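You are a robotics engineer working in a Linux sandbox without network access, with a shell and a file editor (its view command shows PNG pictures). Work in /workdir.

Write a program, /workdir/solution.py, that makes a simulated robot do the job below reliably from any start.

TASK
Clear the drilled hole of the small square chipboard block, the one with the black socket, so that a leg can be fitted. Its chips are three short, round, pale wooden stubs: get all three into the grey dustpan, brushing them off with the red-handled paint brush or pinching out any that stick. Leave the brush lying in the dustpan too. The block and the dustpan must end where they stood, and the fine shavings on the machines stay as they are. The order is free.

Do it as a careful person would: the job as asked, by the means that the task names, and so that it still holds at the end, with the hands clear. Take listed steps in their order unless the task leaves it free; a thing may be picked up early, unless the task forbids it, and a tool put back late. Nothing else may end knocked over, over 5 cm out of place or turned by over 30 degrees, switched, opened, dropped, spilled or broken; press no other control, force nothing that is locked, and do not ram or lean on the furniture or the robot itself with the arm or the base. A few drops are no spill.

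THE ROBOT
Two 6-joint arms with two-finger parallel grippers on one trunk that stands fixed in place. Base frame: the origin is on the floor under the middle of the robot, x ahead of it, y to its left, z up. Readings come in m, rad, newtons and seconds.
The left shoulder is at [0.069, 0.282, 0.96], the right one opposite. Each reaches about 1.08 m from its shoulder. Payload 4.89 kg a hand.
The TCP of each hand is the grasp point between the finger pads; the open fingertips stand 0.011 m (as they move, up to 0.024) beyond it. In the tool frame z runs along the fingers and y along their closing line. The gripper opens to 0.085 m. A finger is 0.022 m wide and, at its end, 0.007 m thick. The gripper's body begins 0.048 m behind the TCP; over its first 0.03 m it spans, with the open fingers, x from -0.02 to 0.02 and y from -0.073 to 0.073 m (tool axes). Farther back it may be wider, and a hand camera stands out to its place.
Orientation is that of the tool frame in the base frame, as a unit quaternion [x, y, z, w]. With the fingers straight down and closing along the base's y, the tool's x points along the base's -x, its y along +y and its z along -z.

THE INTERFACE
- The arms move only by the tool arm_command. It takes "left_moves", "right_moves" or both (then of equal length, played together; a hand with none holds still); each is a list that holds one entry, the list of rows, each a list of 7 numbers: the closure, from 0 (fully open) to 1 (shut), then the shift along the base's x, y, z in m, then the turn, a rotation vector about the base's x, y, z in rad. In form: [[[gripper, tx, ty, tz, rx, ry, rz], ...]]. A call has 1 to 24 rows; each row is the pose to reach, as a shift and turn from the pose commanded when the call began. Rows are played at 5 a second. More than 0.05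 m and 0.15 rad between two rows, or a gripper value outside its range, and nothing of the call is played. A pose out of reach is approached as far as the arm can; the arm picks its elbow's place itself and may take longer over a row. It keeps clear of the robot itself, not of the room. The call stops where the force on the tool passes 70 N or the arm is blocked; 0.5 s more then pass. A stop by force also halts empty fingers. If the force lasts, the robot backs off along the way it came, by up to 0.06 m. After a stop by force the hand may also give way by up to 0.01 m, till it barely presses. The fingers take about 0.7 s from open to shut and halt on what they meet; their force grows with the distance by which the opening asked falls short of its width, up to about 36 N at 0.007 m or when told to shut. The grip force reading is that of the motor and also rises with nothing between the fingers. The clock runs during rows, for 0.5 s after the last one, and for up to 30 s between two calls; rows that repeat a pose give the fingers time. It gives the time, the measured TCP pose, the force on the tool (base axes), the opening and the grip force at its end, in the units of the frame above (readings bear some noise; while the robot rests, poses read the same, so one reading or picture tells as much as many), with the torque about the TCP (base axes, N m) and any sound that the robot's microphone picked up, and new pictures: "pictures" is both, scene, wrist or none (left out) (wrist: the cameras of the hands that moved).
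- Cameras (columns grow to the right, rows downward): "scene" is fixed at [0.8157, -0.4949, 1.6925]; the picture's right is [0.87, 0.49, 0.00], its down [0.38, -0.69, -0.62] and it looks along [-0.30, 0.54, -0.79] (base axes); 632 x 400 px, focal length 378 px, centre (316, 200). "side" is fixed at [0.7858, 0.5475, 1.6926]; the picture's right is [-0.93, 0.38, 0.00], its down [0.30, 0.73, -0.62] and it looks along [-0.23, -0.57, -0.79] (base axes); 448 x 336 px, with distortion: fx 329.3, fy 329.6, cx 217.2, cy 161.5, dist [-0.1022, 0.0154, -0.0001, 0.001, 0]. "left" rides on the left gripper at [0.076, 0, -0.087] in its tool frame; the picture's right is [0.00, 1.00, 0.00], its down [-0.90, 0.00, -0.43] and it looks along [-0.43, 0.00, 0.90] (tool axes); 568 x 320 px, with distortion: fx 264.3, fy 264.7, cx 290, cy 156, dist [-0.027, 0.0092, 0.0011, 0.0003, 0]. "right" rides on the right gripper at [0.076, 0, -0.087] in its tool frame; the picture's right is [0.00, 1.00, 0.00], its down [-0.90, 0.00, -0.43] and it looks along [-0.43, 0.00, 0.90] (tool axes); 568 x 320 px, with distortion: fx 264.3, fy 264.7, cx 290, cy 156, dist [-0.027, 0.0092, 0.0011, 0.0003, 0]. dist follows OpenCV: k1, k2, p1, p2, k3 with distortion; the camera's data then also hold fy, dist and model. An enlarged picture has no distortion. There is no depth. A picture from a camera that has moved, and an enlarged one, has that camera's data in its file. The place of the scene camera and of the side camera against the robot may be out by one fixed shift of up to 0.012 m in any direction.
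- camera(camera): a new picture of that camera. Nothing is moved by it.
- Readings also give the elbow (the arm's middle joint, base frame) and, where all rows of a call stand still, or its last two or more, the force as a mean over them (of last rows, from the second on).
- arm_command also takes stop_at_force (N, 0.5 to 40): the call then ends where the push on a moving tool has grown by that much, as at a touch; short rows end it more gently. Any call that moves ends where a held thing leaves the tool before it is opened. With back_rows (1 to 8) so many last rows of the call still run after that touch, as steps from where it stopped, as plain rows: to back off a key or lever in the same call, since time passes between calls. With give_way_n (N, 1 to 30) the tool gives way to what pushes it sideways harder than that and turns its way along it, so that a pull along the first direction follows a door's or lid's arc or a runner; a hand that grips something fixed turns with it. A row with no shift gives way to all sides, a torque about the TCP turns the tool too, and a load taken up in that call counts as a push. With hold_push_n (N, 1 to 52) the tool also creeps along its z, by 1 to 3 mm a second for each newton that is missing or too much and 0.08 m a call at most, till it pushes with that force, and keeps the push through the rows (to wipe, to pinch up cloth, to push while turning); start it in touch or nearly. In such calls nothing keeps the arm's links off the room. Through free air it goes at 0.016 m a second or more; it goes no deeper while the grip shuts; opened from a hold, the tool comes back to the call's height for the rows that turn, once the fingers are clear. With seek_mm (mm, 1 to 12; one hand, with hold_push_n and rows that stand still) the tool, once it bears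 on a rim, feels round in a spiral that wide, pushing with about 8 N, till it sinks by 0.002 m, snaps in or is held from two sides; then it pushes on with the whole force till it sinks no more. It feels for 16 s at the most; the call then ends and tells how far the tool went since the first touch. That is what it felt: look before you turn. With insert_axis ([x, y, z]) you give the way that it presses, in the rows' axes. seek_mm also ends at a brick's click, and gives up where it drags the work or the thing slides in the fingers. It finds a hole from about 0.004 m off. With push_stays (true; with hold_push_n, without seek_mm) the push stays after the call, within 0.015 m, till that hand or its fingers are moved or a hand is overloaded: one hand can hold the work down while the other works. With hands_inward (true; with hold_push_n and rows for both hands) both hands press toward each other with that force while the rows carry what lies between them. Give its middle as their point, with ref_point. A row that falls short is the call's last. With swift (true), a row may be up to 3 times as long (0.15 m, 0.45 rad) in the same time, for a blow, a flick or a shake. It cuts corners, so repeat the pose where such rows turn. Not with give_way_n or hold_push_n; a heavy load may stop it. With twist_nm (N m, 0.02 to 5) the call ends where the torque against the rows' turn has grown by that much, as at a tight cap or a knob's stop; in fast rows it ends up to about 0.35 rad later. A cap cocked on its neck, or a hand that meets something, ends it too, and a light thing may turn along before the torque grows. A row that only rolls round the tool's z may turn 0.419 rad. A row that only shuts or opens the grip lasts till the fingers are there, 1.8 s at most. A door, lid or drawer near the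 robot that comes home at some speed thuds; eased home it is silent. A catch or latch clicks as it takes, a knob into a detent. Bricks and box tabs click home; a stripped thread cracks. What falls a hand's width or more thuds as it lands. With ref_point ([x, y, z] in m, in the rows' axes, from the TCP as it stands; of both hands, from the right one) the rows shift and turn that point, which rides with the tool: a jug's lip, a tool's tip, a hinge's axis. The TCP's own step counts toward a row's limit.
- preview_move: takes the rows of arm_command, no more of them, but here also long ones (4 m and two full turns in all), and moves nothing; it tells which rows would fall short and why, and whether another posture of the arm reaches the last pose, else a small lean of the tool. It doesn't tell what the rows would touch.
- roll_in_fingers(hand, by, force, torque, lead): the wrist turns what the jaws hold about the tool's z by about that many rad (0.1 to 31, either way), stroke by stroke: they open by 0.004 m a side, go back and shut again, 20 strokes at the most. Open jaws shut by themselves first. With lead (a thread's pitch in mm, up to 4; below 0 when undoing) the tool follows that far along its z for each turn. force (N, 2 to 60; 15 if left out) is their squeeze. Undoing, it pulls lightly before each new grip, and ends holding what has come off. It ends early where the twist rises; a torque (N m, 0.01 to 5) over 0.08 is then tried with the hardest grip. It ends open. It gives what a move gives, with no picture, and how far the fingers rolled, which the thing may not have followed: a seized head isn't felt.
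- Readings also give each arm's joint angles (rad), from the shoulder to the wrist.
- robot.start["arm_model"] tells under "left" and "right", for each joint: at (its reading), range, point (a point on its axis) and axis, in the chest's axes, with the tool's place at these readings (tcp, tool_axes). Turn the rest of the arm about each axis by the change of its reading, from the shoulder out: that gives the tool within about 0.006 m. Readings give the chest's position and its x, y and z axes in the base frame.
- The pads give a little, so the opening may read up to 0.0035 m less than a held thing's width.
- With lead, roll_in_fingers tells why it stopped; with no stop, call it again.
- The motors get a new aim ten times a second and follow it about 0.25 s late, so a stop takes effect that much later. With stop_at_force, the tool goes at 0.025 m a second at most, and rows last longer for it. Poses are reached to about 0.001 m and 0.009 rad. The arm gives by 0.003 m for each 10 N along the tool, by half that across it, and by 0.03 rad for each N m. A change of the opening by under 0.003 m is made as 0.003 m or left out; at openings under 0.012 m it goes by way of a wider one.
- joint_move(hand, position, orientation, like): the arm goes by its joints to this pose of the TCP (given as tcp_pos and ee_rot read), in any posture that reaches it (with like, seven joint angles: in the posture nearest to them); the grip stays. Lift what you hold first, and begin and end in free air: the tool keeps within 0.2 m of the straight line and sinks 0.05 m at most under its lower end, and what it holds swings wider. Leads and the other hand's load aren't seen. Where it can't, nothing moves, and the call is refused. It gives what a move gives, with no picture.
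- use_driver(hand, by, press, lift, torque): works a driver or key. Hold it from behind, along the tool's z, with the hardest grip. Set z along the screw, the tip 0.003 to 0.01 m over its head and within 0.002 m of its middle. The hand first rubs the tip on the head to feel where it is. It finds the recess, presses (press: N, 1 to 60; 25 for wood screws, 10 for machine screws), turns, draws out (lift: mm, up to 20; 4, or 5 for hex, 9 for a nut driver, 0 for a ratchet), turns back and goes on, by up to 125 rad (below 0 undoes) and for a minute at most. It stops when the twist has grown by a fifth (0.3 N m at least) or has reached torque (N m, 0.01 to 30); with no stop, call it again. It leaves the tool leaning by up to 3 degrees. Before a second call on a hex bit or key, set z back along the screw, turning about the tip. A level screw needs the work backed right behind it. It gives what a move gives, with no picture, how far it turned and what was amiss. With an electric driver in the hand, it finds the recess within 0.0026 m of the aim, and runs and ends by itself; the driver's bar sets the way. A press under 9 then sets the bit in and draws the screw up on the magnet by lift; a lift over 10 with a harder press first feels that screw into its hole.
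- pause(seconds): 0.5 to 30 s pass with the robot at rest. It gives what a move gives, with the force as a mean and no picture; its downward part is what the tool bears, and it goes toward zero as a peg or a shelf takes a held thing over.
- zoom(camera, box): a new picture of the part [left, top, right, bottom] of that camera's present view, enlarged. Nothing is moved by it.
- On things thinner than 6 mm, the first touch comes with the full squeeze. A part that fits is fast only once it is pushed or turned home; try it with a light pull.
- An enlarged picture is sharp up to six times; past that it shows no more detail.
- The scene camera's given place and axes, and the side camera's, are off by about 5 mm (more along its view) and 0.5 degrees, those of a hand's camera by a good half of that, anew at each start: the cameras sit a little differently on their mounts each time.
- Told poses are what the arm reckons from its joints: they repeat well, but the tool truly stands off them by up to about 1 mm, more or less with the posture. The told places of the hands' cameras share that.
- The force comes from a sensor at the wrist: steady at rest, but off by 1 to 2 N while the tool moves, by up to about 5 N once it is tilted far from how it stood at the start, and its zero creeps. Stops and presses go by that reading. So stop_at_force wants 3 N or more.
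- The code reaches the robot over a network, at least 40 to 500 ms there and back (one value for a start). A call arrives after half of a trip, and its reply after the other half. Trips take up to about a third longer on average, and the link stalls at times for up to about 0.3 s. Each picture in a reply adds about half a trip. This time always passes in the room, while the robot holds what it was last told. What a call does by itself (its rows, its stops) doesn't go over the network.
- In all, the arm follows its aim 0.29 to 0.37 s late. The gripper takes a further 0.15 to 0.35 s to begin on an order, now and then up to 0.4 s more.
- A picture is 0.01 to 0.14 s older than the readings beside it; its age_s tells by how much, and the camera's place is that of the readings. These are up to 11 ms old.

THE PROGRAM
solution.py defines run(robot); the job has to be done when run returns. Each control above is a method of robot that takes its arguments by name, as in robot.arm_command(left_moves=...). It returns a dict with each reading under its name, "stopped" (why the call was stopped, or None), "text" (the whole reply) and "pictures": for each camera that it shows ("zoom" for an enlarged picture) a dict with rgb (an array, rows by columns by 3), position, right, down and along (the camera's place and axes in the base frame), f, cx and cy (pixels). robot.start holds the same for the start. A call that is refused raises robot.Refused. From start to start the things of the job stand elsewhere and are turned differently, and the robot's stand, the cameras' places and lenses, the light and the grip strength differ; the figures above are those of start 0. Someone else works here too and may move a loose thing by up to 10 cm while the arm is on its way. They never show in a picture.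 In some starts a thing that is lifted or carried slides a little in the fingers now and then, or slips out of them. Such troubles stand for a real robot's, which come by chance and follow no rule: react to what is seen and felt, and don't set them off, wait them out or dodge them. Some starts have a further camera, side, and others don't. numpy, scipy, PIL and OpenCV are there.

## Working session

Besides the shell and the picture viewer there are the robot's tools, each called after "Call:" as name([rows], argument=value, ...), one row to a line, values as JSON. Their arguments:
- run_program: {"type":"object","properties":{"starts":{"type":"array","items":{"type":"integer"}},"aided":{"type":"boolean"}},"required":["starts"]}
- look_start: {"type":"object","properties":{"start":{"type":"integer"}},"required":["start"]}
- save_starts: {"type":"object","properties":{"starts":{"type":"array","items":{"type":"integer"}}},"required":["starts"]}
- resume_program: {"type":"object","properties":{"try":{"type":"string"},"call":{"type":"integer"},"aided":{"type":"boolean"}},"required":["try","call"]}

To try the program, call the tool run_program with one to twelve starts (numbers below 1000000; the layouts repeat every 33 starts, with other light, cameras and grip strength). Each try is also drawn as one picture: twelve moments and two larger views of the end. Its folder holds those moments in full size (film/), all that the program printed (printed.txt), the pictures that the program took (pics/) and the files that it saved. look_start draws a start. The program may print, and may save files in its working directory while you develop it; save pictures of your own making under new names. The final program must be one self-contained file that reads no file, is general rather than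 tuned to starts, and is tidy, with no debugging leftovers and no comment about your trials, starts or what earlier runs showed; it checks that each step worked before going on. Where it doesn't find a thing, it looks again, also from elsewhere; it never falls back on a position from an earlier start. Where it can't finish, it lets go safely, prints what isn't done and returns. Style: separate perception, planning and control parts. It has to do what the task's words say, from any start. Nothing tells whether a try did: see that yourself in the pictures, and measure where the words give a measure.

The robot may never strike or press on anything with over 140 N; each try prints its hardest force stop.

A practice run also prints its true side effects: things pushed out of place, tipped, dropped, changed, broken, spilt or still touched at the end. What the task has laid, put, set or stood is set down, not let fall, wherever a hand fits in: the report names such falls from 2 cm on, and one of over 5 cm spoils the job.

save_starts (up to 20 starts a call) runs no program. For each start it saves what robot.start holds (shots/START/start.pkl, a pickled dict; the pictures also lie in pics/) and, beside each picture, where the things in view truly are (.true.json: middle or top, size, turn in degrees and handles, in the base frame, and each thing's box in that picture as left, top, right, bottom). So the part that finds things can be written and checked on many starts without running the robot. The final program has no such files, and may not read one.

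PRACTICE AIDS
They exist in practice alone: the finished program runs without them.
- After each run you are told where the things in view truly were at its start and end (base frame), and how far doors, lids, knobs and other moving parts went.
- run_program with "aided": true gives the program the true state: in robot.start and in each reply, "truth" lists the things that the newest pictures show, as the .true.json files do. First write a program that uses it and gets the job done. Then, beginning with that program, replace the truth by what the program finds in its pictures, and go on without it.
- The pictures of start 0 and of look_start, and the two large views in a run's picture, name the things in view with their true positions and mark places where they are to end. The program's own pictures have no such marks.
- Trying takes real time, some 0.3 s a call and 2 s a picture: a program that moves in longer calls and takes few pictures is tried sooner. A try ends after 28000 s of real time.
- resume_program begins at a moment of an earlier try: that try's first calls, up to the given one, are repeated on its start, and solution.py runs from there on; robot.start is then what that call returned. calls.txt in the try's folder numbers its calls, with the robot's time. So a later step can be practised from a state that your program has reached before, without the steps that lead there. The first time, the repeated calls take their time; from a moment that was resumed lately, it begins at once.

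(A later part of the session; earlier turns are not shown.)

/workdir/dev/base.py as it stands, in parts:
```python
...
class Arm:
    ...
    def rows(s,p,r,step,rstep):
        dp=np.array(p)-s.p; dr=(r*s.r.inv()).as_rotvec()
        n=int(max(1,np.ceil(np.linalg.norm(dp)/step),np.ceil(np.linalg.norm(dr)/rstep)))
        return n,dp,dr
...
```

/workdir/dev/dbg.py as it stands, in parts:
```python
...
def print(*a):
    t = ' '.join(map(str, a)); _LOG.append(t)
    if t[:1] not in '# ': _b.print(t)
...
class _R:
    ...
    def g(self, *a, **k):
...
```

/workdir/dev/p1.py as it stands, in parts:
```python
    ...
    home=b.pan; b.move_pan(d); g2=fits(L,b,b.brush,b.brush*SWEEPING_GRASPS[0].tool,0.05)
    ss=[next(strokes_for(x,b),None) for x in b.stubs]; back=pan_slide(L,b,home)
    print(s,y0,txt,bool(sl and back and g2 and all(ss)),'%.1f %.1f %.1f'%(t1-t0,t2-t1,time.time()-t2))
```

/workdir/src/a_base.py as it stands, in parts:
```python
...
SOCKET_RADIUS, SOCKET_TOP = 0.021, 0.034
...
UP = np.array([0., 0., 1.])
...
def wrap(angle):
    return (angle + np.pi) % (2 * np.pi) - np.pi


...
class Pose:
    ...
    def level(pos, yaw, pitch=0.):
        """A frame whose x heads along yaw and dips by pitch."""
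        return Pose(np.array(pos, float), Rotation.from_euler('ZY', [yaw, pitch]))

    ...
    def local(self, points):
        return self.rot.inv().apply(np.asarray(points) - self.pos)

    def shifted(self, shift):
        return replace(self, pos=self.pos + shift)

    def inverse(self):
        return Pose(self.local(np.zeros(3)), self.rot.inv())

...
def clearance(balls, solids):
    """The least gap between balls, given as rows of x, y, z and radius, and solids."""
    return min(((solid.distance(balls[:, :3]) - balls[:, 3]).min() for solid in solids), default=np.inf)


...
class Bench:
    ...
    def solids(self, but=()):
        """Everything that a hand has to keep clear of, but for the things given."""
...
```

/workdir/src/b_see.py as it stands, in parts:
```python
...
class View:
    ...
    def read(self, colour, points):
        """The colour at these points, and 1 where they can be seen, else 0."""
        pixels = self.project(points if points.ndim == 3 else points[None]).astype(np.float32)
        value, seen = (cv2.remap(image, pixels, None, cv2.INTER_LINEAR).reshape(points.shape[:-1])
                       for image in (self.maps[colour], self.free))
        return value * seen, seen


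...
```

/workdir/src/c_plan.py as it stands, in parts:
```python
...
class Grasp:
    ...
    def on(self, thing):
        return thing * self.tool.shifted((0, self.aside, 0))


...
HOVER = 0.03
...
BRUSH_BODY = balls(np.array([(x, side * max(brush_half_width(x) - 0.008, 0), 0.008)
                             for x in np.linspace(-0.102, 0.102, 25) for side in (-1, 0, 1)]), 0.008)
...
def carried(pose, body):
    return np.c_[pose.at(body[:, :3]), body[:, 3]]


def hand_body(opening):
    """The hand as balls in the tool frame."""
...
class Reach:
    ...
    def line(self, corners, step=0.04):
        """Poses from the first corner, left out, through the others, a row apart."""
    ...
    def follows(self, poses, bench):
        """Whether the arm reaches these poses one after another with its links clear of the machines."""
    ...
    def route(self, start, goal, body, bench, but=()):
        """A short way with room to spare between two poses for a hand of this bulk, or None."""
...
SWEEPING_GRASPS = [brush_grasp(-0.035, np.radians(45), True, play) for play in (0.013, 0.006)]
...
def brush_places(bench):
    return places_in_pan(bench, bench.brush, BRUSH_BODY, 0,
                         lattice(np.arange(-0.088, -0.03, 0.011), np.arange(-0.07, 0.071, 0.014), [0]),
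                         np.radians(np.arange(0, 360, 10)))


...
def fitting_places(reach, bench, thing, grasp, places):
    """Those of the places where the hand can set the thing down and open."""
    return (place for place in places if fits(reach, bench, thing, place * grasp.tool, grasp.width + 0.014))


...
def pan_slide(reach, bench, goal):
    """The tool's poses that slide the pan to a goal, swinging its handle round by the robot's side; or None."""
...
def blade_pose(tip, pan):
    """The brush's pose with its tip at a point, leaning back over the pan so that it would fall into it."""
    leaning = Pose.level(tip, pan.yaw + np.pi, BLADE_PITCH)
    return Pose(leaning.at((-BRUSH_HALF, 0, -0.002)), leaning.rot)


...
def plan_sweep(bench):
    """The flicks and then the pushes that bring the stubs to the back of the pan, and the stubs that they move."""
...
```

```bash
cd /workdir && python3 - <<'EOF'
s=open('dev/p1.py').read()
i=s.index("    ss=[next(strokes_for")
s=s[:i]+'''    strokes,moved=plan_sweep(b); g=SWEEPING_GRASPS[0]
    body=np.vstack([hand_body(g.width),carried(g.tool.inverse(),BRUSH_BODY)])
    cur=g.on(b.brush).shifted(HOVER*UP); br=b.brush; b.brush=None; rows=[]; ok=True
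    tool=lambda tip: blade_pose(tip,b.pan)*g.tool
    above=lambda tip: tool(np.r_[tip[:2],b.level+SOCKET_TOP+0.025])
    for k in strokes:
        r=L.route(cur,above(k.probe),body,b); rows.append(r and len(r))
        ps=L.line([above(k.probe),tool(k.probe),tool(k.start),tool(k.end),above(k.end)],0.01)
        ok&=L.follows(ps,b); rows.append(round(1e3*clearance(np.vstack([carried(p,hand_body(g.width)) for p in ps]),b.solids())))
        cur=above(k.end)
    swept=[Pose.level(k.end+0.02*b.pan.axis,b.pan.yaw) for k in strokes[-len(moved):]]
    b.stubs=[x for x in b.stubs if x not in moved]+swept
    pl=next(fitting_places(L,b,None,g,brush_places(b)),None)
    r=pl and L.route(cur,(pl*g.tool).shifted(HOVER*UP),body,b)
    b.brush=pl
    back=pan_slide(L,b,home)
    print(s,y0,txt if len(sys.argv)>1 else '',bool(sl),bool(back),g2,ok,len(strokes),len(moved),rows,pl and (np.round(b.pan.local(pl.pos)*1e3),round(np.degrees(wrap(pl.yaw-b.pan.yaw)))),r and len(r),'%.1f %.1f %.1f'%(t1-t0,t2-t1,time.time()-t2),flush=True)
'''
open('dev/p1.py','w').write(s)
EOF
timeout 550 python3 dev/p1.py v
```

```text
0 -0.1 room 90 att [ 0. -0.  3.] op 46 [-35.   0.  26.] yaw 135 route (20, 0.961) in 7;  True True True True 2 1 [39, 105, 3, 82] (array([-77.,  -0.,   5.]), -50) 32 0.7 0.2 1.0
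1 0 room 24 att [-15.  -0. 175.] op 46 [-30.   0.  28.] yaw 135 route (6, 0.963) in 26;  True True True True 4 2 [39, 105, 7, 95, 4, 82, 4, 82] (array([-88.,  -0.,   5.]), -50) 29 0.7 0.2 1.2
2 -0.1 room 15 att [ 15.   0. -15.] op 62 [41.  0. 25.] yaw 135 route (10, 0.99) in 9;  True True True True 4 2 [39, 105, 7, 95, 4, 82, 4, 82] (array([-77., -14.,   5.]), -40) 30 1.7 0.2 1.3
3 0 room 24 att [ 15.   0. -16.] op 46 [-40.  -0.  28.] yaw 135 route (24, 0.993) in 8;  True True True True 4 2 [39, 105, 7, 95, 4, 82, 4, 82] (array([-88.,  -0.,   5.]), -50) 26 1.1 0.2 0.9
4 -0.1 room 8 att [45.  0. -4.] op 53 [-62.   0.  26.] yaw 135 route (6, 0.961) in 15;  True True True True 4 2 [39, 105, 7, 95, 4, 82, 4, 82] (array([-88.,  -0.,   5.]), -50) 29 1.1 0.2 1.2
5 -0.05 room 9 att [15.  0. 16.] op -10937 [-70.   0.  27.] yaw 135 route (12, 0.992) in 13;  True True True True 4 2 [39, 105, 7, 95, 4, 82, 4, 82] (array([-77., -14.,   5.]), -40) 33 2.7 0.2 1.3
6 0 room 21 att [ 15.   0. 181.] op 74 [71. -0. 25.] yaw 135 route (8, 0.96) in 27;  True True True True 4 2 [39, 105, 7, 95, 4, 82, 4, 82] (array([-88.,  -0.,   5.]), -50) 26 1.0 0.2 0.9
7 -0.05 room 17 att [ 0.  0. 22.] op 46 [-35.   0.  26.] yaw 135 route (19, 0.991) in 13;  True True True True 4 2 [39, 105, 7, 95, 4, 82, 4, 82] (array([-88.,  -0.,   5.]), -50) 29 1.3 0.2 1.3
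8 -0.05 room 16 att [  0.   0. -24.] op 46 [-35.  -0.  26.] yaw 135 route (5, 0.961) in 7;  True True True True 4 2 [39, 105, 7, 95, 4, 82, 4, 82] (array([-88.,  -0.,   5.]), -50) 29 0.7 0.2 1.3
9 -0.05 room 35 att [  0.  -0. -69.] op 46 [-35.  -0.  26.] yaw 135 route (7, 0.961) in 11;  True True True True 2 1 [39, 105, 3, 82] (array([-77., -14.,   5.]), -40) 31 0.7 0.2 1.3
10 -0.1 room 58 att [ 0. -0.  2.] op 46 [-35.   0.  26.] yaw 135 route (22, 0.991) in 7;  True True True True 4 2 [39, 105, 7, 95, 4, 82, 4, 82] (array([-88.,  -0.,   5.]), 60) 41 1.2 0.2 0.9
11 -0.05 room 83 att [ 0.  0. 34.] op 46 [-35.  -0.  26.] yaw 135 route (14, 0.991) in 8;  True True True True 4 2 [39, 105, 7, 95, 4, 82, 4, 82] (array([-88.,  -0.,   5.]), -50) 32 1.3 0.2 1.3
12 -0.1 room 16 att [-15.  -0.  25.] op 46 [-40.  -0.  28.] yaw 135 route (13, 0.993) in 8;  True True True True 4 2 [39, 105, 7, 95, 4, 82, 4, 82] (array([-88.,  -0.,   5.]), -50) 29 1.5 0.2 1.4
13 -0.05 room 17 att [-45.  -0. 172.] op -10944 [-22.   0.  26.] yaw 135 route (10, 0.991) in 59;  True True True True 4 2 [39, 105, 7, 95, 4, 82, 4, 82] (array([-77., -14.,   5.]), -40) 33 2.8 0.2 1.3
14 -0.05 room 15 att [ -15.   -0. -147.] op 74 [33. -0. 25.] yaw 135 route (17, 0.99) in 22;  True True True True 4 2 [39, 105, 7, 95, 4, 82, 4, 82] (array([-77., -14.,   5.]), -40) 31 2.2 0.2 1.3
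15 0 room 22 att [ 0.  0. 24.] op 46 [-35.   0.  26.] yaw 135 route (19, 0.991) in 12;  True True True True 4 2 [39, 105, 7, 95, 4, 82, 4, 82] (array([-77., -14.,   5.]), -40) 33 1.4 0.2 1.3
16 -0.05 room 52 att [ 0.  0. -3.] op 46 [-35.   0.  26.] yaw 135 route (23, 0.991) in 7;  True True True True 4 2 [39, 105, 7, 95, 4, 82, 4, 82] (array([-77., -14.,   5.]), -40) 31 1.2 0.2 1.4
17 -0.05 room 13 att [45.  0.  2.] op 11084 [26. -0. 24.] yaw 135 route (23, 0.989) in 15;  True True True True 4 2 [39, 105, 7, 95, 4, 82, 4, 82] (array([-88.,  -0.,   5.]), -50) 32 2.5 0.2 1.4
18 -0.1 room 15 att [ 0. -0. 18.] op 74 [37.  0. 23.] yaw 135 route (20, 0.988) in 32;  True True True True 4 2 [39, 105, 7, 95, 4, 82, 4, 82] (array([-88.,  -0.,   5.]), -50) 30 2.2 0.2 1.3
19 0 room 17 att [  0.   0. 157.] op 46 [-35.   0.  26.] yaw 135 route (8, 0.991) in 32;  True True True True 4 2 [39, 105, 7, 95, 4, 82, 4, 82] (array([-88.,  -0.,   5.]), -50) 29 2.7 0.2 1.3
20 -0.05 room 14 att [15.  0.  2.] op 46 [-40.  -0.  28.] yaw 135 route (41, 1.163) in 8;  True True True True 4 2 [39, 105, 7, 95, 4, 82, 4, 82] (array([-88.,  -0.,   5.]), -50) 26 2.0 0.2 0.9
21 -0.05 room 14 att [  0.  -0. -17.] op 46 [-35.   0.  26.] yaw 135 route (27, 1.021) in 8;  True True True True 4 2 [39, 105, 7, 95, 4, 82, 4, 82] (array([-77., -14.,   5.]), -40) 33 1.4 0.2 1.4
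22 0 room 26 att [ 30.   0. -19.] op 46 [-44.  -0.  28.] yaw 135 route (27, 1.023) in 13;  True True True True 4 2 [39, 105, 7, 95, 4, 82, 4, 82] (array([-88.,  -0.,   5.]), -50) 29 1.8 0.2 1.3
23 -0.05 room 20 att [ 0.  0. 15.] op 46 [-35.  -0.  26.] yaw 135 route (11, 0.991) in 8;  True True True True 4 2 [39, 105, 7, 95, 4, 82, 4, 82] (array([-88.,  -0.,   5.]), -50) 26 1.5 0.2 0.9
24 -0.1 room 97 att [  0.  -0. -17.] op 46 [-35.   0.  26.] yaw 135 route (25, 0.991) in 7;  True True True True 2 1 [39, 105, 3, 82] (array([-77.,  -0.,   5.]), -50) 32 1.2 0.2 1.0
25 0 room 29 att [ 0.  0. -4.] op 46 [-35.   0.  26.] yaw 135 route (25, 1.021) in 10;  True True True True 4 2 [39, 105, 7, 95, 4, 82, 4, 82] (array([-88.,  -0.,   5.]), -50) 29 1.6 0.2 1.3
26 -0.05 room 41 att [  0.   0. 159.] op 46 [-35.   0.  26.] yaw 135 route (5, 0.961) in 24;  True True True True 4 2 [39, 105, 7, 95, 4, 82, 4, 82] (array([-77., -14.,   5.]), -40) 33 0.8 0.2 1.4
27 -0.1 room 9 att [-15.  -0.   5.] op -10916 [71. -0. 25.] yaw 135 route (8, 0.96) in 7;  True True True True 4 2 [39, 105, 7, 95, 4, 82, 4, 82] (array([-88.,  -0.,   5.]), -50) 30 1.2 0.2 1.3
28 0 room 71 att [ 0.  0. -4.] op 46 [-35.   0.  26.] yaw 135 route (23, 0.991) in 8;  True True True True 4 2 [39, 105, 7, 95, 4, 82, 4, 82] (array([-88.,  -0.,   5.]), -50) 26 1.2 0.2 0.9
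29 -0.05 room 18 att [-15.  -0. 175.] op 46 [-30.   0.  28.] yaw 135 route (8, 0.993) in 26;  True True True True 4 2 [39, 105, 7, 95, 4, 82, 4, 82] (array([-77., -14.,   5.]), -40) 33 1.8 0.2 1.4
30 -0.05 room 26 att [ 0. -0. 11.] op 46 [-35.   0.  26.] yaw 135 route (21, 0.991) in 7;  True True True True 4 2 [39, 105, 7, 95, 4, 82, 4, 82] (array([-77., -14.,   5.]), -40) 33 1.2 0.3 1.4
31 0 room 18 att [15.  0.  9.] op -10944 [-30.   0.  28.] yaw 135 route (10, 0.993) in 13;  True True True True 4 2 [39, 105, 7, 95, 4, 82, 4, 82] (array([-88.,  -0.,   5.]), -50) 29 1.8 0.3 1.5
32 0 room 66 att [ 0.  0. -5.] op 46 [-35.   0.  26.] yaw 135 route (23, 0.991) in 8;  True True True True 4 2 [39, 105, 7, 95, 4, 82, 4, 82] (array([-88.,  -0.,   5.]), -50) 29 1.3 0.3 1.4
```

Call:
run_program(starts=[24,0,2,4,5,13], aided=true)

```text
start 24: the program ran to its end; ended at 356 s after 158 calls; force stops 0; side effects: none; picture: runs/025_start24/film.png
truly, at the start (base frame, m): wooden dowel middle [0.72, 0.316, 0.939], turned -90.0 degrees; dustpan top [0.67, 0.006, 0.905], turned -90.0 degrees; wooden dowel middle [0.72, 0.276, 0.923], turned -90.0 degrees; wooden dowel middle [0.68, 0.316, 0.923], turned -90.0 degrees; oil brush middle [0.68, -0.219, 0.908], turned -17.0 degrees; dustpan middle [0.67, 0.044, 0.932], turned -90.0 degrees; pine filler strip middle [0.615, -0.404, 0.909], turned -93.0 degrees; leg socket middle [0.72, 0.316, 0.925], slid to 0.0 (shut 0.0, open 0.012); leg block middle [0.72, 0.316, 0.909], turned -90.0 degrees; arbor press ram middle [0.93, -0.1, 1.102], slid to -0.0 (shut 0.0, open 0.068); arbor press lever middle [0.911, -0.154, 1.315], turned to -0.0 degrees (shut 0.0, open 70.0)
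truly, at the end (base frame, m): wooden dowel middle [0.636, 0.011, 0.909], turned 172.0 degrees; dustpan top [0.668, 0.005, 0.905], turned -90.0 degrees; wooden dowel middle [0.593, -0.005, 0.909], turned -44.0 degrees; wooden dowel middle [0.643, 0.041, 0.908], turned 0.0 degrees; oil brush middle [0.67, -0.033, 0.913], turned 44.0 degrees; pine filler strip middle [0.615, -0.404, 0.909], turned -93.0 degrees; leg socket middle [0.72, 0.316, 0.925], slid to 0.0 (shut 0.0, open 0.012); leg block middle [0.72, 0.316, 0.909], turned -90.0 degrees
truly, parts that move: leg socket slides from 0 (shut) to 12 (open) mm: 0 at the start, 0 to 0 on the way, 0 at the end; arbor press ram slides from 0 (shut) to 68 (open) mm: -0 at the start, -0 to -0 on the way, -0 at the end; arbor press lever turns from 0 (shut) to 70 (open) degrees: -0 at the start, -0 to -0 on the way, -0 at the end; hinge borer switch turns from 0 (shut) to 50 (open) degrees: -0 at the start, -0 to -0 on the way, -0 at the end; hinge borer lever turns from 0 (shut) to 45 (open) degrees: -0 at the start, -0 to -0 on the way, -0 at the end; cup bit turns from 0 (shut) to 360 (open) degrees: 0 at the start, 0 to 0 on the way, 0 at the end; hinge borer head slides from 0 (shut) to 75 (open) mm: -0 at the start, -0 to -0 on the way, -0 at the end; sanding disc turns from 0 (shut) to 360 (open) degrees: 0 at the start, 0 to 0 on the way, 0 at the end
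The stubs and the brush lie in the dustpan.

start 0: the program ran to its end; ended at 851 s after 322 calls; force stops 0; side effects: none; picture: runs/025_start0/film.png
truly, at the start (base frame, m): wooden dowel middle [0.72, 0.314, 0.939], turned -90.0 degrees; dustpan top [0.67, 0.004, 0.905], turned -90.0 degrees; wooden dowel middle [0.72, 0.274, 0.923], turned -90.0 degrees; wooden dowel middle [0.68, 0.314, 0.923], turned -90.0 degrees; oil brush middle [0.677, -0.247, 0.908], turned 3.0 degrees; leg socket middle [0.72, 0.314, 0.925], slid to 0.0 (shut 0.0, open 0.012); leg block middle [0.72, 0.314, 0.909], turned -90.0 degrees; dustpan middle [0.67, 0.042, 0.932], turned -90.0 degrees
truly, at the end (base frame, m): wooden dowel middle [0.801, 0.032, 0.905], turned -106.0 degrees; dustpan top [0.669, 0.005, 0.905], turned -90.0 degrees; wooden dowel middle [0.644, 0.026, 0.909], turned -90.0 degrees; wooden dowel middle [0.622, 0.007, 0.909], turned -88.0 degrees; oil brush middle [0.673, -0.037, 0.913], turned 45.0 degrees; pine filler strip middle [0.615, -0.406, 0.909], turned -93.0 degrees; leg socket middle [0.72, 0.317, 0.925], slid to 0.0 (shut 0.0, open 0.012); leg block middle [0.72, 0.317, 0.909], turned -89.0 degrees
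truly, parts that move: leg socket slides from 0 (shut) to 12 (open) mm: 0 at the start, 0 to 0 on the way, 0 at the end; hinge borer lever turns from 0 (shut) to 45 (open) degrees: -0 at the start, -0 to -0 on the way, -0 at the end; hinge borer switch turns from 0 (shut) to 50 (open) degrees: -0 at the start, -0 to -0 on the way, -0 at the end; hinge borer head slides from 0 (shut) to 75 (open) mm: -0 at the start, -0 to -0 on the way, -0 at the end; cup bit turns from 0 (shut) to 360 (open) degrees: 0 at the start, 0 to 0 on the way, 0 at the end; sanding disc turns from 0 (shut) to 360 (open) degrees: 0 at the start, 0 to 0 on the way, 0 at the end; arbor press lever turns from 0 (shut) to 70 (open) degrees: -0 at the start, -0 to -0 on the way, -0 at the end; arbor press ram slides from 0 (shut) to 68 (open) mm: -0 at the start, -0 to -0 on the way, -0 at the end
Setback: the right hand lost what it held.
Setback: no stray stub can be pinched.
Setback: no stray stub can be pinched.
Setback: the thing is not where it was seen.
Setback: the jaws did not shut on the thing as meant.
Setback: no stray stub can be pinched.
Setback: the jaws did not shut on the thing as meant.
Setback: the jaws did not shut on the thing as meant.
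Setback: no stray stub can be pinched.
Not done: only 2 of 3 stubs are seen in the dustpan.

start 2: the program ran to its end; ended at 568 s after 239 calls; force stops 0; side effects: none; picture: runs/025_start2/film.png
truly, at the start (base frame, m): wooden dowel middle [0.82, 0.247, 0.939], turned -90.0 degrees; dustpan top [0.77, -0.063, 0.905], turned -90.0 degrees; wooden dowel middle [0.82, 0.207, 0.923], turned -90.0 degrees; wooden dowel middle [0.78, 0.247, 0.923], turned -90.0 degrees; oil brush middle [1.006, -0.272, 0.908], turned 165.0 degrees; leg socket middle [0.82, 0.247, 0.925], slid to 0.0 (shut 0.0, open 0.012); leg block middle [0.82, 0.247, 0.909], turned -90.0 degrees; dustpan middle [0.77, -0.025, 0.932], turned -90.0 degrees; pine filler strip middle [0.715, -0.473, 0.909], turned -93.0 degrees
truly, at the end (base frame, m): wooden dowel middle [0.895, -0.083, 0.905], turned -90.0 degrees; dustpan top [0.768, -0.064, 0.905], turned -91.0 degrees; wooden dowel middle [0.719, -0.059, 0.909], turned -90.0 degrees; wooden dowel middle [0.744, -0.023, 0.908], turned 88.0 degrees; oil brush middle [0.784, -0.107, 0.913], turned 51.0 degrees; pine filler strip middle [0.715, -0.473, 0.909], turned -93.0 degrees
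truly, parts that move: leg socket slides from 0 (shut) to 12 (open) mm: 0 at the start, 0 to 0 on the way, 0 at the end; hinge borer switch turns from 0 (shut) to 50 (open) degrees: -0 at the start, -0 to -0 on the way, -0 at the end; arbor press ram slides from 0 (shut) to 68 (open) mm: -0 at the start, -0 to -0 on the way, -0 at the end; cup bit turns from 0 (shut) to 360 (open) degrees: 0 at the start, 0 to 0 on the way, 0 at the end; arbor press lever turns from 0 (shut) to 70 (open) degrees: -0 at the start, -0 to -0 on the way, -0 at the end; sanding disc turns from 0 (shut) to 360 (open) degrees: 0 at the start, 0 to 0 on the way, 0 at the end; disc sander switch turns from 0 (shut) to 50 (open) degrees: -0 at the start, -0 to -0 on the way, -0 at the end; hinge borer head slides from 0 (shut) to 75 (open) mm: -0 at the start, -0 to -0 on the way, -0 at the end
Setback: the brush has shifted in the fingers.
Setback: no stray stub can be pinched.
Setback: no stray stub can be pinched.
Setback: no stray stub can be pinched.
Setback: no stray stub can be pinched.
Not done: only 2 of 3 stubs are seen in the dustpan.

start 4: the program ran to its end; ended at 384 s after 141 calls; force stops 0; side effects: none; picture: runs/025_start4/film.png
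truly, at the start (base frame, m): wooden dowel middle [0.77, 0.226, 0.939], turned -90.0 degrees; dustpan top [0.72, -0.084, 0.905], turned -90.0 degrees; wooden dowel middle [0.77, 0.186, 0.923], turned -90.0 degrees; wooden dowel middle [0.73, 0.226, 0.923], turned -90.0 degrees; oil brush middle [0.869, -0.316, 0.908], turned 176.0 degrees; leg socket middle [0.77, 0.226, 0.925], slid to 0.0 (shut 0.0, open 0.012); leg block middle [0.77, 0.226, 0.909], turned -90.0 degrees; dustpan middle [0.72, -0.046, 0.932], turned -90.0 degrees
truly, at the end (base frame, m): wooden dowel middle [0.69, -0.066, 0.908], turned 135.0 degrees; dustpan top [0.717, -0.085, 0.905], turned -90.0 degrees; wooden dowel middle [0.671, -0.096, 0.909], turned -88.0 degrees; wooden dowel middle [0.714, -0.072, 0.908], turned 85.0 degrees; oil brush middle [0.723, -0.134, 0.913], turned 44.0 degrees; pine filler strip middle [0.665, -0.494, 0.909], turned -93.0 degrees
truly, parts that move: leg socket slides from 0 (shut) to 12 (open) mm: 0 at the start, 0 to 0 on the way, 0 at the end; hinge borer switch turns from 0 (shut) to 50 (open) degrees: -0 at the start, -0 to -0 on the way, -0 at the end; arbor press ram slides from 0 (shut) to 68 (open) mm: -0 at the start, -0 to -0 on the way, -0 at the end; cup bit turns from 0 (shut) to 360 (open) degrees: 0 at the start, 0 to 0 on the way, 0 at the end; arbor press lever turns from 0 (shut) to 70 (open) degrees: -0 at the start, -0 to -0 on the way, -0 at the end; sanding disc turns from 0 (shut) to 360 (open) degrees: 0 at the start, 0 to 0 on the way, 0 at the end; disc sander switch turns from 0 (shut) to 50 (open) degrees: -0 at the start, -0 to -0 on the way, -0 at the end
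The stubs and the brush lie in the dustpan.

start 5: the program ran to its end; ended at 388 s after 170 calls; force stops 0; side effects: none; picture: runs/025_start5/film.png
truly, at the start (base frame, m): wooden dowel middle [0.82, 0.32, 0.939], turned -90.0 degrees; dustpan top [0.77, 0.01, 0.905], turned -90.0 degrees; wooden dowel middle [0.82, 0.28, 0.923], turned -90.0 degrees; wooden dowel middle [0.78, 0.32, 0.923], turned -90.0 degrees; oil brush middle [0.865, -0.269, 0.908], turned -164.0 degrees; leg socket middle [0.82, 0.32, 0.925], slid to 0.0 (shut 0.0, open 0.012); leg block middle [0.82, 0.32, 0.909], turned -90.0 degrees; dustpan middle [0.77, 0.048, 0.932], turned -90.0 degrees
truly, at the end (base frame, m): wooden dowel middle [0.725, 0.068, 0.908], turned 75.0 degrees; dustpan top [0.769, 0.009, 0.905], turned -90.0 degrees; wooden dowel middle [0.822, -0.001, 0.909], turned 47.0 degrees; wooden dowel middle [0.779, 0.013, 0.909], turned 8.0 degrees; oil brush middle [0.778, -0.05, 0.914], turned 151.0 degrees
truly, parts that move: leg socket slides from 0 (shut) to 12 (open) mm: 0 at the start, 0 to 0 on the way, 0 at the end; hinge borer switch turns from 0 (shut) to 50 (open) degrees: -0 at the start, -0 to -0 on the way, -0 at the end; cup bit turns from 0 (shut) to 360 (open) degrees: 0 at the start, 0 to 0 on the way, 0 at the end; arbor press ram slides from 0 (shut) to 68 (open) mm: -0 at the start, -0 to -0 on the way, -0 at the end; hinge borer head slides from 0 (shut) to 75 (open) mm: -0 at the start, -0 to -0 on the way, -0 at the end; sanding disc turns from 0 (shut) to 360 (open) degrees: 0 at the start, 0 to 0 on the way, 0 at the end; arbor press lever turns from 0 (shut) to 70 (open) degrees: -0 at the start, -0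 to -0 on the way, -0 at the end; disc sander switch turns from 0 (shut) to 50 (open) degrees: -0 at the start, -0 to -0 on the way, -0 at the end
The stubs and the brush lie in the dustpan.

start 13: the program ran to its end; ended at 332 s after 142 calls; force stops 0; side effects: none; picture: runs/025_start13/film.png
truly, at the start (base frame, m): wooden dowel middle [0.82, 0.316, 0.939], turned -90.0 degrees; dustpan top [0.77, 0.017, 0.905], turned -98.0 degrees; wooden dowel middle [0.82, 0.276, 0.923], turned -90.0 degrees; wooden dowel middle [0.78, 0.316, 0.923], turned -90.0 degrees; oil brush middle [0.963, -0.261, 0.908], turned 172.0 degrees; leg socket middle [0.82, 0.316, 0.925], slid to 0.0 (shut 0.0, open 0.012); leg block middle [0.82, 0.316, 0.909], turned -90.0 degrees
truly, at the end (base frame, m): wooden dowel middle [0.733, 0.041, 0.908], turned 52.0 degrees; dustpan top [0.77, 0.017, 0.905], turned -98.0 degrees; wooden dowel middle [0.724, -0.006, 0.909], turned 129.0 degrees; wooden dowel middle [0.753, 0.04, 0.909], turned 83.0 degrees; oil brush middle [0.784, -0.027, 0.913], turned 47.0 degrees
truly, parts that move: leg socket slides from 0 (shut) to 12 (open) mm: 0 at the start, 0 to 0 on the way, 0 at the end; hinge borer switch turns from 0 (shut) to 50 (open) degrees: -0 at the start, -0 to -0 on the way, -0 at the end; cup bit turns from 0 (shut) to 360 (open) degrees: 0 at the start, 0 to 0 on the way, 0 at the end; arbor press ram slides from 0 (shut) to 68 (open) mm: -0 at the start, -0 to -0 on the way, -0 at the end; hinge borer head slides from 0 (shut) to 75 (open) mm: -0 at the start, -0 to -0 on the way, -0 at the end; sanding disc turns from 0 (shut) to 360 (open) degrees: 0 at the start, 0 to 0 on the way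, 0 at the end; arbor press lever turns from 0 (shut) to 70 (open) degrees: -0 at the start, -0 to -0 on the way, -0 at the end; disc sander switch turns from 0 (shut) to 50 (open) degrees: -0 at the start, -0 to -0 on the way, -0 at the end
The stubs and the brush lie in the dustpan.
```

```bash
cd /workdir && for s in 0 2; do echo "=== $s"; cut -c1-260 runs/025_start$s/log.txt | head -70; done
```

```text
=== 0
#14 t35 c10 survey_left [-1.5 -3.3 -0.6 -1.8 -0.   0.4]level 0.9012 block (720 315 901 y2) T(720 314 909 y-90 t0) stubs (720 315 940 y91) (679 314 924 y90) (720 272 924 y90) edge (570 307 901 y1) mach 5
#21 t52 c2 survey_right brush (676 -247 901 y3) T(677 -247 908 y3 t0) pan (669 44 901 y90) mach (615 392 901 y1) (802 -100 901 y1) (722 -524 901 y1)
   shown 0.85 of 0.84
#26 t66 c0 take right at [-35.   0.  26.] open 0.046 w 0.0217 got 0.0240
   STOP 28 stopped in row 20 (right hand): the held thing left the tool; the commanded pose is now the measured one
#28 put FAILED the right hand lost what it held
Setback: the right hand lost what it held.
#39 t96 c5 inspect pan (671 44 901 y90) T(670 42 932 y-90 t0) brush (678 -52 906 y113) T(678 -52 913 y113 t2) block (720 315 901 y2) T(720 314 909 y-90 t0)
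      (680 315 924 y90)(721 315 940 y91)(721 274 924 y90) T(720 314 939 y-90 t0)(720 274 923 y-90 t0)(680 314 923 y-90 t0)
   shown 0.77 of 0.83
#44 t115 c0 take left at [-35.   0.  26.] open 0.046 w 0.0217 got 0.0247
#49 t124 c0 put (676 -26 906 y135)
#58 t141 c5 inspect pan (671 44 901 y90) T(670 42 932 y-90 t0) brush (676 -26 906 y134) T(676 -27 913 y134 t2) block (720 315 901 y2) T(720 314 909 y-90 t0)
      (721 315 940 y91)(680 316 924 y90)(720 274 924 y91) T(720 314 939 y-90 t0)(720 274 923 y-90 t0)(680 314 923 y-90 t0)
   shown 0.76 of 0.40
#63 t160 c0 take left at [72.  0. 45.] open 0.055 w 0.0216 got 0.0216
#77 t196 c5 inspect pan (698 78 901 y-88) T(698 78 932 y92 t0) brush (696 149 906 y-46) T(696 148 913 y-46 t2) block (720 315 901 y2) T(720 314 909 y-90 t0)
      (721 316 940 y91)(680 315 924 y89)(720 274 924 y90) T(720 314 939 y-90 t0)(720 274 923 y-90 t0)(680 314 923 y-90 t0)
   shown 0.80 of 0.85
#82 t215 c0 take left at [-48.  -0.  26.] open 0.048 w 0.0217 got 0.0240
#88 t233 c0 make_stroke slip -0.7 [-1. 71. 37.] -> [   6. -201.   37.] v0.72
#92 t243 c0 make_stroke slip 1.7 [  3. -84.   8.] -> [   6. -201.    8.] v0.12
#97 t257 c0 put (696 155 906 y-138)
#106 t274 c5 inspect pan (698 78 901 y-88) T(698 78 932 y92 t0) brush (699 157 906 y-138) T(698 156 916 y-138 t5) block (720 315 901 y2) T(720 317 909 y-89 t0)
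      (721 278 924 y91)(680 319 924 y91)(744 239 911 y123) T(746 237 908 y-60 t172)(720 277 923 y-89 t0)(680 316 923 y-89 t0)
   shown 0.71 of 1.00
#115 t301 c0 take left at [ 0.  0. 20.] open 0.026 w 0.0100 got 0.0096
#121 t316 c0 put (722 99 911 y-88)
#121 t316 c2 pinch 
#130 t332 c6 inspect pan (698 78 901 y-88) T(698 78 932 y92 t0) brush (699 157 906 y-138) T(698 156 916 y-138 t5) block (720 315 901 y2) T(720 317 909 y-89 t0)
      (722 96 911 y92)(680 319 924 y91)(744 240 911 y124) T(746 237 908 y-60 t171)(722 96 909 y92 t0)(680 316 923 y-89 t0)
   shown 0.86 of 1.00
#139 t358 c0 take left at [ 0.  0. 19.] open 0.052 w 0.0400 got 0.0401
#145 t374 c0 put (746 115 911 y-88)
#145 t374 c3 pinch 
#155 t397 c6 inspect pan (698 78 901 y-88) T(698 78 932 y92 t0) brush (699 157 906 y-138) T(698 156 916 y-138 t5) block (720 315 901 y2) T(720 317 909 y-89 t0)
      (722 96 911 y92)(746 115 911 y92)(744 240 911 y124) T(746 237 908 y-60 t171)(722 96 909 y92 t0)(746 115 909 y92 t0)
#165 pinch FAILED no stray stub can be pinched
Setback: no stray stub can be pinched.
#174 t451 c7 inspect pan (699 78 901 y-88) T(698 78 932 y92 t0) brush (699 157 906 y-138) T(698 156 916 y-138 t5) block (720 315 901 y2) T(720 317 909 y-89 t0)
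      (722 96 911 y91)(746 115 911 y92)(744 240 911 y124) T(746 237 908 y-60 t171)(722 96 909 y92 t0)(746 115 909 y92 t0)
#183 pinch FAILED no stray stub can be pinched
Setback: no stray stub can be pinched.
#192 t505 c6 inspect pan (698 78 901 y-88) T(698 78 932 y92 t0) brush (699 157 906 y-138) T(698 156 916 y-138 t5) block (720 315 901 y2) T(720 317 909 y-89 t0)
      (722 96 911 y92)(746 114 911 y92)(744 240 911 y124) T(746 237 908 y-60 t171)(722 96 909 y92 t0)(746 115 909 y92 t0)
   shown 0.74 of 0.39
#197 t524 c0 take left at [72.  0. 45.] open 0.055 w 0.0216 got 0.0216
#211 t562 c5 inspect pan (670 45 901 y90) T(669 43 932 y-90 t0) brush (674 -36 906 y46) T(673 -37 913 y45 t2) block (720 315 901 y2) T(720 317 909 y-89 t0)
      (644 27 911 y91)(622 8 911 y92)(617 -115 911 y-58) T(801 32 905 y-106 t180)(644 26 909 y-90 t0)(622 7 909 y-88 t0)
   shown -0.03 of 0.98
#218 take FAILED the thing is not where it was seen
#218 pinch FAILED the thing is not where it was seen
Setback: the thing is not where it was seen.
#228 t603 c5 inspect pan (670 45 901 y90) T(669 43 932 y-90 t0) brush (674 -36 906 y46) T(673 -37 913 y45 t2) block (720 315 901 y2) T(720 317 909 y-89 t0)
      (622 8 911 y93)(644 27 911 y91)(617 -115 911 y-58) T(801 32 905 y-106 t180)(644 26 909 y-90 t0)(622 7 909 y-88 t0)
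#237 take FAILED the jaws did not shut on the thing as meant
    widths [0.0185, 0.0, 0.018] short by 0.2
#237 pinch FAILED the jaws did not shut on the thing as meant
    widths [0.0185, 0.0, 0.018] short by 0.2
Setback: the jaws did not shut on the thing as meant.
#247 t648 c5 inspect pan (670 45 901 y90) T(669 43 932 y-90 t0) brush (674 -37 906 y46) T(673 -37 913 y45 t2) block (720 315 901 y2) T(720 317 909 y-89 t0)
      (622 8 911 y93)(644 27 911 y90)(617 -115 911 y-58) T(801 32 905 y-106 t180)(644 26 909 y-90 t0)(622 7 909 y-88 t0)
#256 pinch FAILED no stray stub can be pinched
Setback: no stray stub can be pinched.
#265 t698 c5 inspect pan (670 45 901 y90) T(669 43 932 y-90 t0) brush (674 -36 906 y46) T(673 -37 913 y45 t2) block (720 315 901 y2) T(720 317 909 y-89 t0)
      (622 8 911 y92)(644 27 911 y90)(617 -115 911 y-58) T(801 32 905 y-106 t180)(644 26 909 y-90 t0)(622 7 909 y-88 t0)
#274 take FAILED the jaws did not shut on the thing as meant
    widths [0.018, 0.0, 0.018] short by 0.7
#274 pinch FAILED the jaws did not shut on the thing as meant
    widths [0.018, 0.0, 0.018] short by 0.7
=== 2
#14 t29 c10 survey_left [ 1.7  0.7  0.2 -0.8  1.  -0.2]level 0.9003 block (821 247 900 y-1) T(820 247 909 y-90 t0) stubs (819 246 939 y90) (819 205 923 y90) (779 246 923 y90) edge (671 243 900 y1) mach 5
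#21 t42 c2 survey_right brush (1005 -273 900 y165) T(1006 -272 908 y165 t0) pan (770 -24 900 y90) mach (723 394 900 y1) (901 -102 900 y1) (822 -520 900 y1)
   shown 0.81 of 0.76
#27 t63 c1 take right at [41.  0. 25.] open 0.062 w 0.0496 got 0.0511
#32 t72 c0 put (775 -94 905 y135)
#42 t92 c4 inspect pan (770 -23 900 y90) T(770 -25 932 y-90 t0) brush (775 -95 905 y134) T(776 -94 913 y135 t2) block (821 247 900 y-1) T(820 247 909 y-90 t0)
      (820 246 939 y90)(779 246 923 y90)(819 205 923 y91) T(820 247 939 y-90 t0)(820 207 923 y-90 t0)(780 247 923 y-90 t0)
   shown 0.76 of 0.39
#47 t108 c0 take left at [72.  0. 45.] open 0.055 w 0.0216 got 0.0217
#61 t138 c6 inspect pan (755 12 900 y-91) T(757 14 932 y89 t0) brush (757 84 905 y-48) T(757 83 913 y-47 t2) block (821 247 900 y-1) T(820 247 909 y-90 t0)
      (819 246 939 y90)(819 206 923 y90)(779 246 923 y91) T(820 247 939 y-90 t0)(820 207 923 y-90 t0)(780 247 923 y-90 t0)
   shown 0.73 of 0.86
#66 t156 c0 take left at [-48.  -0.  26.] open 0.048 w 0.0217 got 0.0243
#70 make_stroke FAILED the brush has shifted in the fingers
    widths [0.0851, 0.0485, 0.0243] short by 30.2
Setback: the brush has shifted in the fingers.
#75 t182 c0 put (757 84 905 y-48)
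#85 t198 c5 inspect pan (755 12 900 y-91) T(757 14 932 y89 t0) brush (751 89 905 y-49) T(752 89 913 y-48 t2) block (821 247 900 y-1) T(820 247 909 y-90 t0)
      (819 247 939 y91)(819 205 923 y90)(779 246 923 y90) T(820 247 939 y-90 t0)(820 207 923 y-90 t0)(780 247 923 y-90 t0)
   shown 0.76 of 0.86
#90 t215 c0 take left at [-48.  -0.  26.] open 0.048 w 0.0217 got 0.0243
#96 t231 c0 make_stroke slip -1.6 [-0. 70. 37.] -> [  -6. -202.   37.] v0.72
#100 t239 c0 make_stroke slip -1.7 [-52.  69.  21.] -> [ -58. -201.   21.] v0.72
#104 t248 c0 make_stroke slip 2.7 [ -4. -85.   8.] -> [  -6. -202.    8.] v0.12
#108 t257 c0 make_stroke slip 1.7 [-55. -84.   8.] -> [ -58. -201.    8.] v0.12
#113 t271 c1 put (743 89 905 y-131)
#122 t284 c5 inspect pan (756 12 900 y-91) T(757 14 932 y89 t0) brush (747 95 905 y-130) T(747 94 913 y-131 t2) block (821 247 900 y-1) T(820 247 909 y-90 t0)
      (779 11 910 y87)(819 206 923 y90)(785 170 910 y42) T(788 171 908 y-142 t97)(820 207 923 y-90 t0)(781 10 908 y-92 t46)
   shown 0.72 of 0.97
#131 t308 c0 take left at [ 0.  0. 20.] open 0.026 w 0.0100 got 0.0097
#137 t321 c0 put (806 46 910 y-91)
#137 t321 c2 pinch 
#146 t334 c6 inspect pan (755 12 900 y-91) T(757 14 932 y89 t0) brush (748 93 905 y-132) T(748 93 913 y-133 t2) block (821 247 900 y-1) T(820 247 909 y-90 t0)
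      (805 45 910 y88)(779 11 910 y88)(786 170 910 y39) T(788 171 908 y-142 t97)(806 45 909 y89 t0)(781 10 908 y-92 t46)
#156 pinch FAILED no stray stub can be pinched
Setback: no stray stub can be pinched.
#165 t379 c6 inspect pan (755 12 900 y-91) T(757 14 932 y89 t0) brush (748 93 905 y-132) T(748 93 913 y-133 t2) block (821 247 900 y-1) T(820 247 909 y-90 t0)
      (805 45 910 y88)(779 10 910 y88)(786 170 910 y39) T(788 171 908 y-142 t97)(806 45 909 y89 t0)(781 10 908 y-92 t46)
#174 pinch FAILED no stray stub can be pinched
Setback: no stray stub can be pinched.
#183 t423 c6 inspect pan (755 12 900 y-91) T(757 14 932 y89 t0) brush (748 93 905 y-132) T(748 93 913 y-133 t2) block (821 247 900 y-1) T(820 247 909 y-90 t0)
      (805 45 910 y88)(779 11 910 y87)(786 170 910 y39) T(788 171 908 y-142 t97)(806 45 909 y89 t0)(781 10 908 y-92 t46)
   shown 0.63 of 0.41
#188 t440 c0 take left at [72.  0. 45.] open 0.055 w 0.0216 got 0.0220
#202 t475 c5 inspect pan (768 -25 900 y89) T(768 -27 932 y-91 t0) brush (782 -107 905 y51) T(784 -107 913 y51 t2) block (821 247 900 y-1) T(820 247 909 y-90 t0)
      (719 -60 910 y91)(743 -24 910 y88)(742 -182 910 y-140) T(895 -83 905 y-90 t180)(719 -59 909 y-90 t0)(744 -23 908 y88 t46)
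#212 pinch FAILED no stray stub can be pinched
Setback: no stray stub can be pinched.
#220 t516 c5 inspect pan (768 -25 900 y89) T(768 -27 932 y-91 t0) brush (782 -107 905 y51) T(784 -107 913 y51 t2) block (821 247 900 y-1) T(820 247 909 y-90 t0)
      (719 -60 910 y91)(743 -24 910 y88)(742 -182 910 y-140) T(895 -83 905 y-90 t180)(719 -59 909 y-90 t0)(744 -23 908 y88 t46)
#230 pinch FAILED no stray stub can be pinched
Setback: no stray stub can be pinched.
#238 t560 c5 inspect pan (768 -25 900 y89) T(768 -27 932 y-91 t0) brush (782 -107 905 y51) T(784 -107 913 y51 t2) block (821 247 900 y-1) T(820 247 909 y-90 t0)
      (719 -60 910 y91)(743 -25 910 y88)(742 -182 910 y-140) T(895 -83 905 y-90 t180)(719 -59 909 y-90 t0)(744 -23 908 y88 t46)
Not done: only 2 of 3 stubs are seen in the dustpan.
```

```bash
cd /workdir && for s in 24 4 5 13; do echo "=== $s"; cut -c1-230 runs/025_start$s/log.txt | sed -n '/make_stroke/,$p' | grep -v shown | head -22; done; ls runs/025_start0 runs/025_start0/film | head -40
```

```text
=== 24
#72 t162 c0 make_stroke slip 0.0 [ 0. 74. 37.] -> [  -1. -203.   37.] v0.72
#76 t171 c0 make_stroke slip 1.4 [ -1. -86.   8.] -> [  -1. -203.    8.] v0.12
#81 t186 c0 put (689 154 905 y-140)
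#90 t198 c5 inspect pan (688 77 900 y-90) T(689 78 932 y90 t0) brush (690 154 905 y-138) T(691 154 913 y-139 t2) block (720 315 900 y-0) T(720 316 909 y-90 t0)
      (679 318 923 y90)(720 277 923 y91)(721 109 910 y172) T(721 110 909 y-9 t135)(720 276 923 y-90 t0)(680 316 923 y-90 t0)
#99 t219 c0 take left at [ 0.  0. 19.] open 0.052 w 0.0400 got 0.0400
#104 t229 c0 put (713 82 910 y0)
#104 t229 c2 pinch 
#114 t247 c5 inspect pan (688 77 900 y-90) T(689 78 932 y90 t0) brush (690 154 905 y-138) T(691 154 913 y-139 t2) block (720 315 900 y-0) T(720 316 909 y-90 t0)
      (720 277 923 y90)(713 79 910 y1)(721 109 910 y173) T(721 110 909 y-9 t135)(720 276 923 y-90 t0)(713 81 908 y-180 t0)
#123 t269 c0 take left at [ 0.  0. 20.] open 0.026 w 0.0100 got 0.0097
#129 t283 c0 put (763 127 910 y-45)
#129 t283 c2 pinch 
#138 t296 c5 inspect pan (688 77 900 y-90) T(689 78 932 y90 t0) brush (690 154 905 y-138) T(691 154 913 y-139 t2) block (720 315 900 y-0) T(720 316 909 y-90 t0)
      (766 123 910 y134)(712 79 910 y0)(721 108 910 y172) T(721 110 909 y-9 t135)(765 125 909 y135 t0)(713 81 908 y-180 t0)
#143 t312 c0 take left at [72.  0. 45.] open 0.055 w 0.0216 got 0.0216
#157 t348 c6 inspect pan (668 44 900 y90) T(668 43 932 y-90 t0) brush (670 -32 905 y44) T(670 -33 913 y44 t2) block (720 315 900 y-0) T(720 316 909 y-90 t0)
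      (635 12 910 y172)(642 42 910 y0)(591 -4 910 y137) T(636 11 909 y172 t135)(593 -5 909 y-44 t0)(643 41 908 y0 t0)
The stubs and the brush lie in the dustpan.
=== 4
#71 t193 c0 make_stroke slip -0.1 [ 1. 71. 37.] -> [  -5. -203.   37.] v0.72
#75 t203 c0 make_stroke slip -0.3 [-52.  71.  21.] -> [ -58. -202.   21.] v0.72
#79 t213 c0 make_stroke slip 0.7 [ -2. -86.   8.] -> [  -5. -203.    8.] v0.12
#83 t224 c0 make_stroke slip -2.0 [-55. -85.   8.] -> [ -58. -202.    8.] v0.12
#88 t239 c0 put (710 77 905 y-141)
#97 t256 c5 inspect pan (708 -10 900 y-91) T(708 -9 932 y89 t0) brush (709 77 905 y-140) T(710 77 913 y-141 t2) block (771 226 900 y-1) T(770 226 909 y-90 t0)
      (770 185 923 y90)(736 8 910 y134)(712 14 910 y84) T(736 9 908 y-46 t134)(770 186 923 y-90 t0)(713 15 908 y-96 t90)
#106 t283 c0 take left at [ 0.  0. 20.] open 0.026 w 0.0100 got 0.0095
#112 t298 c0 put (759 39 910 y-91)
#112 t298 c2 pinch 
#121 t314 c5 inspect pan (708 -11 900 y-91) T(708 -9 932 y89 t0) brush (709 77 905 y-140) T(710 77 913 y-141 t2) block (771 226 900 y-1) T(770 226 909 y-90 t0)
      (757 35 910 y89)(736 7 910 y134)(712 14 910 y84) T(736 9 908 y-46 t134)(759 37 909 y89 t0)(713 15 908 y-96 t90)
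#126 t333 c0 take left at [72.  0. 45.] open 0.055 w 0.0216 got 0.0216
#140 t374 c6 inspect pan (716 -46 900 y90) T(717 -47 932 y-90 t0) brush (723 -134 905 y45) T(723 -134 913 y44 t2) block (771 226 900 y-1) T(770 226 909 y-90 t0)
      (670 -96 910 y92)(713 -72 910 y85)(689 -67 910 y135) T(690 -66 908 y135 t134)(671 -96 909 y-88 t0)(714 -72 908 y85 t90)
The stubs and the brush lie in the dustpan.
=== 5
#71 t162 c0 make_stroke slip -2.0 [-1. 70. 37.] -> [  -2. -201.   37.] v0.72
#75 t171 c0 make_stroke slip 7.7 [-53.  71.  21.] -> [ -55. -200.   21.] v0.72
#79 t180 c0 make_stroke slip -0.1 [ -2. -84.   8.] -> [  -2. -201.    8.] v0.12
#83 t189 c0 make_stroke slip -0.3 [-54. -84.   8.] -> [ -55. -200.    8.] v0.12
#88 t202 c1 put (747 162 905 y-130)
#97 t215 c5 inspect pan (761 85 900 y-90) T(760 86 932 y90 t0) brush (754 169 905 y-129) T(754 169 913 y-130 t2) block (822 320 900 y180) T(820 320 909 y-90 t0)
      (820 281 923 y91)(780 322 923 y91)(806 70 909 y86 p-23) T(805 65 908 y-105 t90)(820 280 923 y-90 t0)(780 321 923 y-90 t0)
#102 t228 c0 take left at [-48.  -0.  26.] open 0.048 w 0.0217 got 0.0246
#108 t243 c1 make_stroke slip 1.9 [-53.  72.  21.] -> [ -55. -200.   21.] v0.72
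#112 t251 c0 make_stroke slip 2.2 [-54. -84.   8.] -> [ -55. -200.    8.] v0.12
#117 t266 c0 put (762 173 905 y-30)
#126 t280 c5 inspect pan (764 77 900 y-92) T(764 79 932 y88 t0) brush (764 173 905 y-30) T(763 173 914 y-30 t2) block (822 320 900 y180) T(820 320 909 y-90 t0)
      (820 280 923 y90)(757 112 910 y6)(809 62 910 y73) T(808 56 908 y-107 t90)(820 280 923 y-90 t0)(757 113 909 y-174 t90)
#135 t301 c0 take left at [ 0.  0. 20.] open 0.026 w 0.0100 got 0.0097
#140 t310 c0 put (715 129 910 y43)
#140 t310 c2 pinch 
#150 t328 c5 inspect pan (764 77 900 y-92) T(764 79 932 y88 t0) brush (764 173 905 y-30) T(763 173 914 y-30 t2) block (822 320 900 y180) T(820 320 909 y-90 t0)
      (716 129 910 y44)(757 112 910 y5)(808 58 910 y73) T(808 56 908 y-107 t90)(716 130 909 y-136 t0)(757 113 909 y-174 t90)
#155 t344 c0 take left at [72.  0. 45.] open 0.055 w 0.0216 got 0.0215
#169 t378 c6 inspect pan (768 48 900 y89) T(769 47 932 y-90 t0) brush (778 -51 905 y151) T(778 -50 914 y151 t2) block (822 320 900 y180) T(820 320 909 y-90 t0)
      (779 13 910 y8)(823 -0 910 y47)(724 68 910 y76) T(725 68 908 y75 t90)(822 -1 909 y47 t0)(779 13 909 y8 t90)
The stubs and the brush lie in the dustpan.
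=== 13
#73 t175 c0 make_stroke slip -1.1 [-2. 70. 37.] -> [  -0. -202.   37.] v0.72
#77 t182 c0 make_stroke slip -1.4 [-55.  70.  21.] -> [ -54. -202.   21.] v0.72
#81 t192 c0 make_stroke slip -2.8 [ -1. -86.   8.] -> [  -0. -202.    8.] v0.12
#85 t202 c0 make_stroke slip -4.6 [-54. -86.   8.] -> [ -54. -202.    8.] v0.12
#90 t215 c1 put (745 155 906 y-130)
#99 t228 c6 inspect pan (759 78 901 y-90) T(760 80 932 y90 t0) brush (748 159 906 y-129) T(748 160 913 y-130 t2) block (821 316 901 y180) T(820 316 909 y-90 t0)
      (798 99 911 y62)(778 97 911 y90)(819 274 924 y91) T(799 100 908 y-121 t90)(820 275 923 y-90 t0)(779 98 909 y-90 t0)
#108 t251 c0 take left at [ 8.  0. 20.] open 0.026 w 0.0100 got 0.0100
#113 t259 c0 put (809 144 911 y135)
#113 t259 c2 pinch 
#122 t274 c5 inspect pan (759 79 901 y-90) T(760 80 932 y90 t0) brush (748 158 906 y-130) T(748 159 913 y-131 t2) block (821 316 901 y180) T(820 316 909 y-90 t0)
      (798 100 911 y61)(778 97 911 y90)(807 144 911 y136) T(799 100 908 y-121 t90)(807 145 909 y-45 t0)(779 98 909 y-90 t0)
#127 t290 c0 take left at [72.  0. 45.] open 0.055 w 0.0216 got 0.0219
#141 t324 c6 inspect pan (775 55 901 y82) T(775 54 932 y-98 t0) brush (783 -28 906 y47) T(784 -27 913 y47 t2) block (821 316 901 y180) T(820 316 909 y-90 t0)
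      (723 -7 911 y129)(752 38 911 y83)(732 40 911 y52) T(733 41 908 y52 t90)(724 -6 909 y129 t0)(753 40 909 y83 t0)
The stubs and the brush lie in the dustpan.
runs/025_start0:
calls.txt
film
film.png
log.txt
pics
printed.txt
solution.py
states.pkl

runs/025_start0/film:
00_0s.png
01_34s.png
02_81s.png
03_113s.png
04_149s.png
05_189s.png
06_270s.png
07_341s.png
08_434s.png
09_545s.png
10_760s.png
11_851s.png
```

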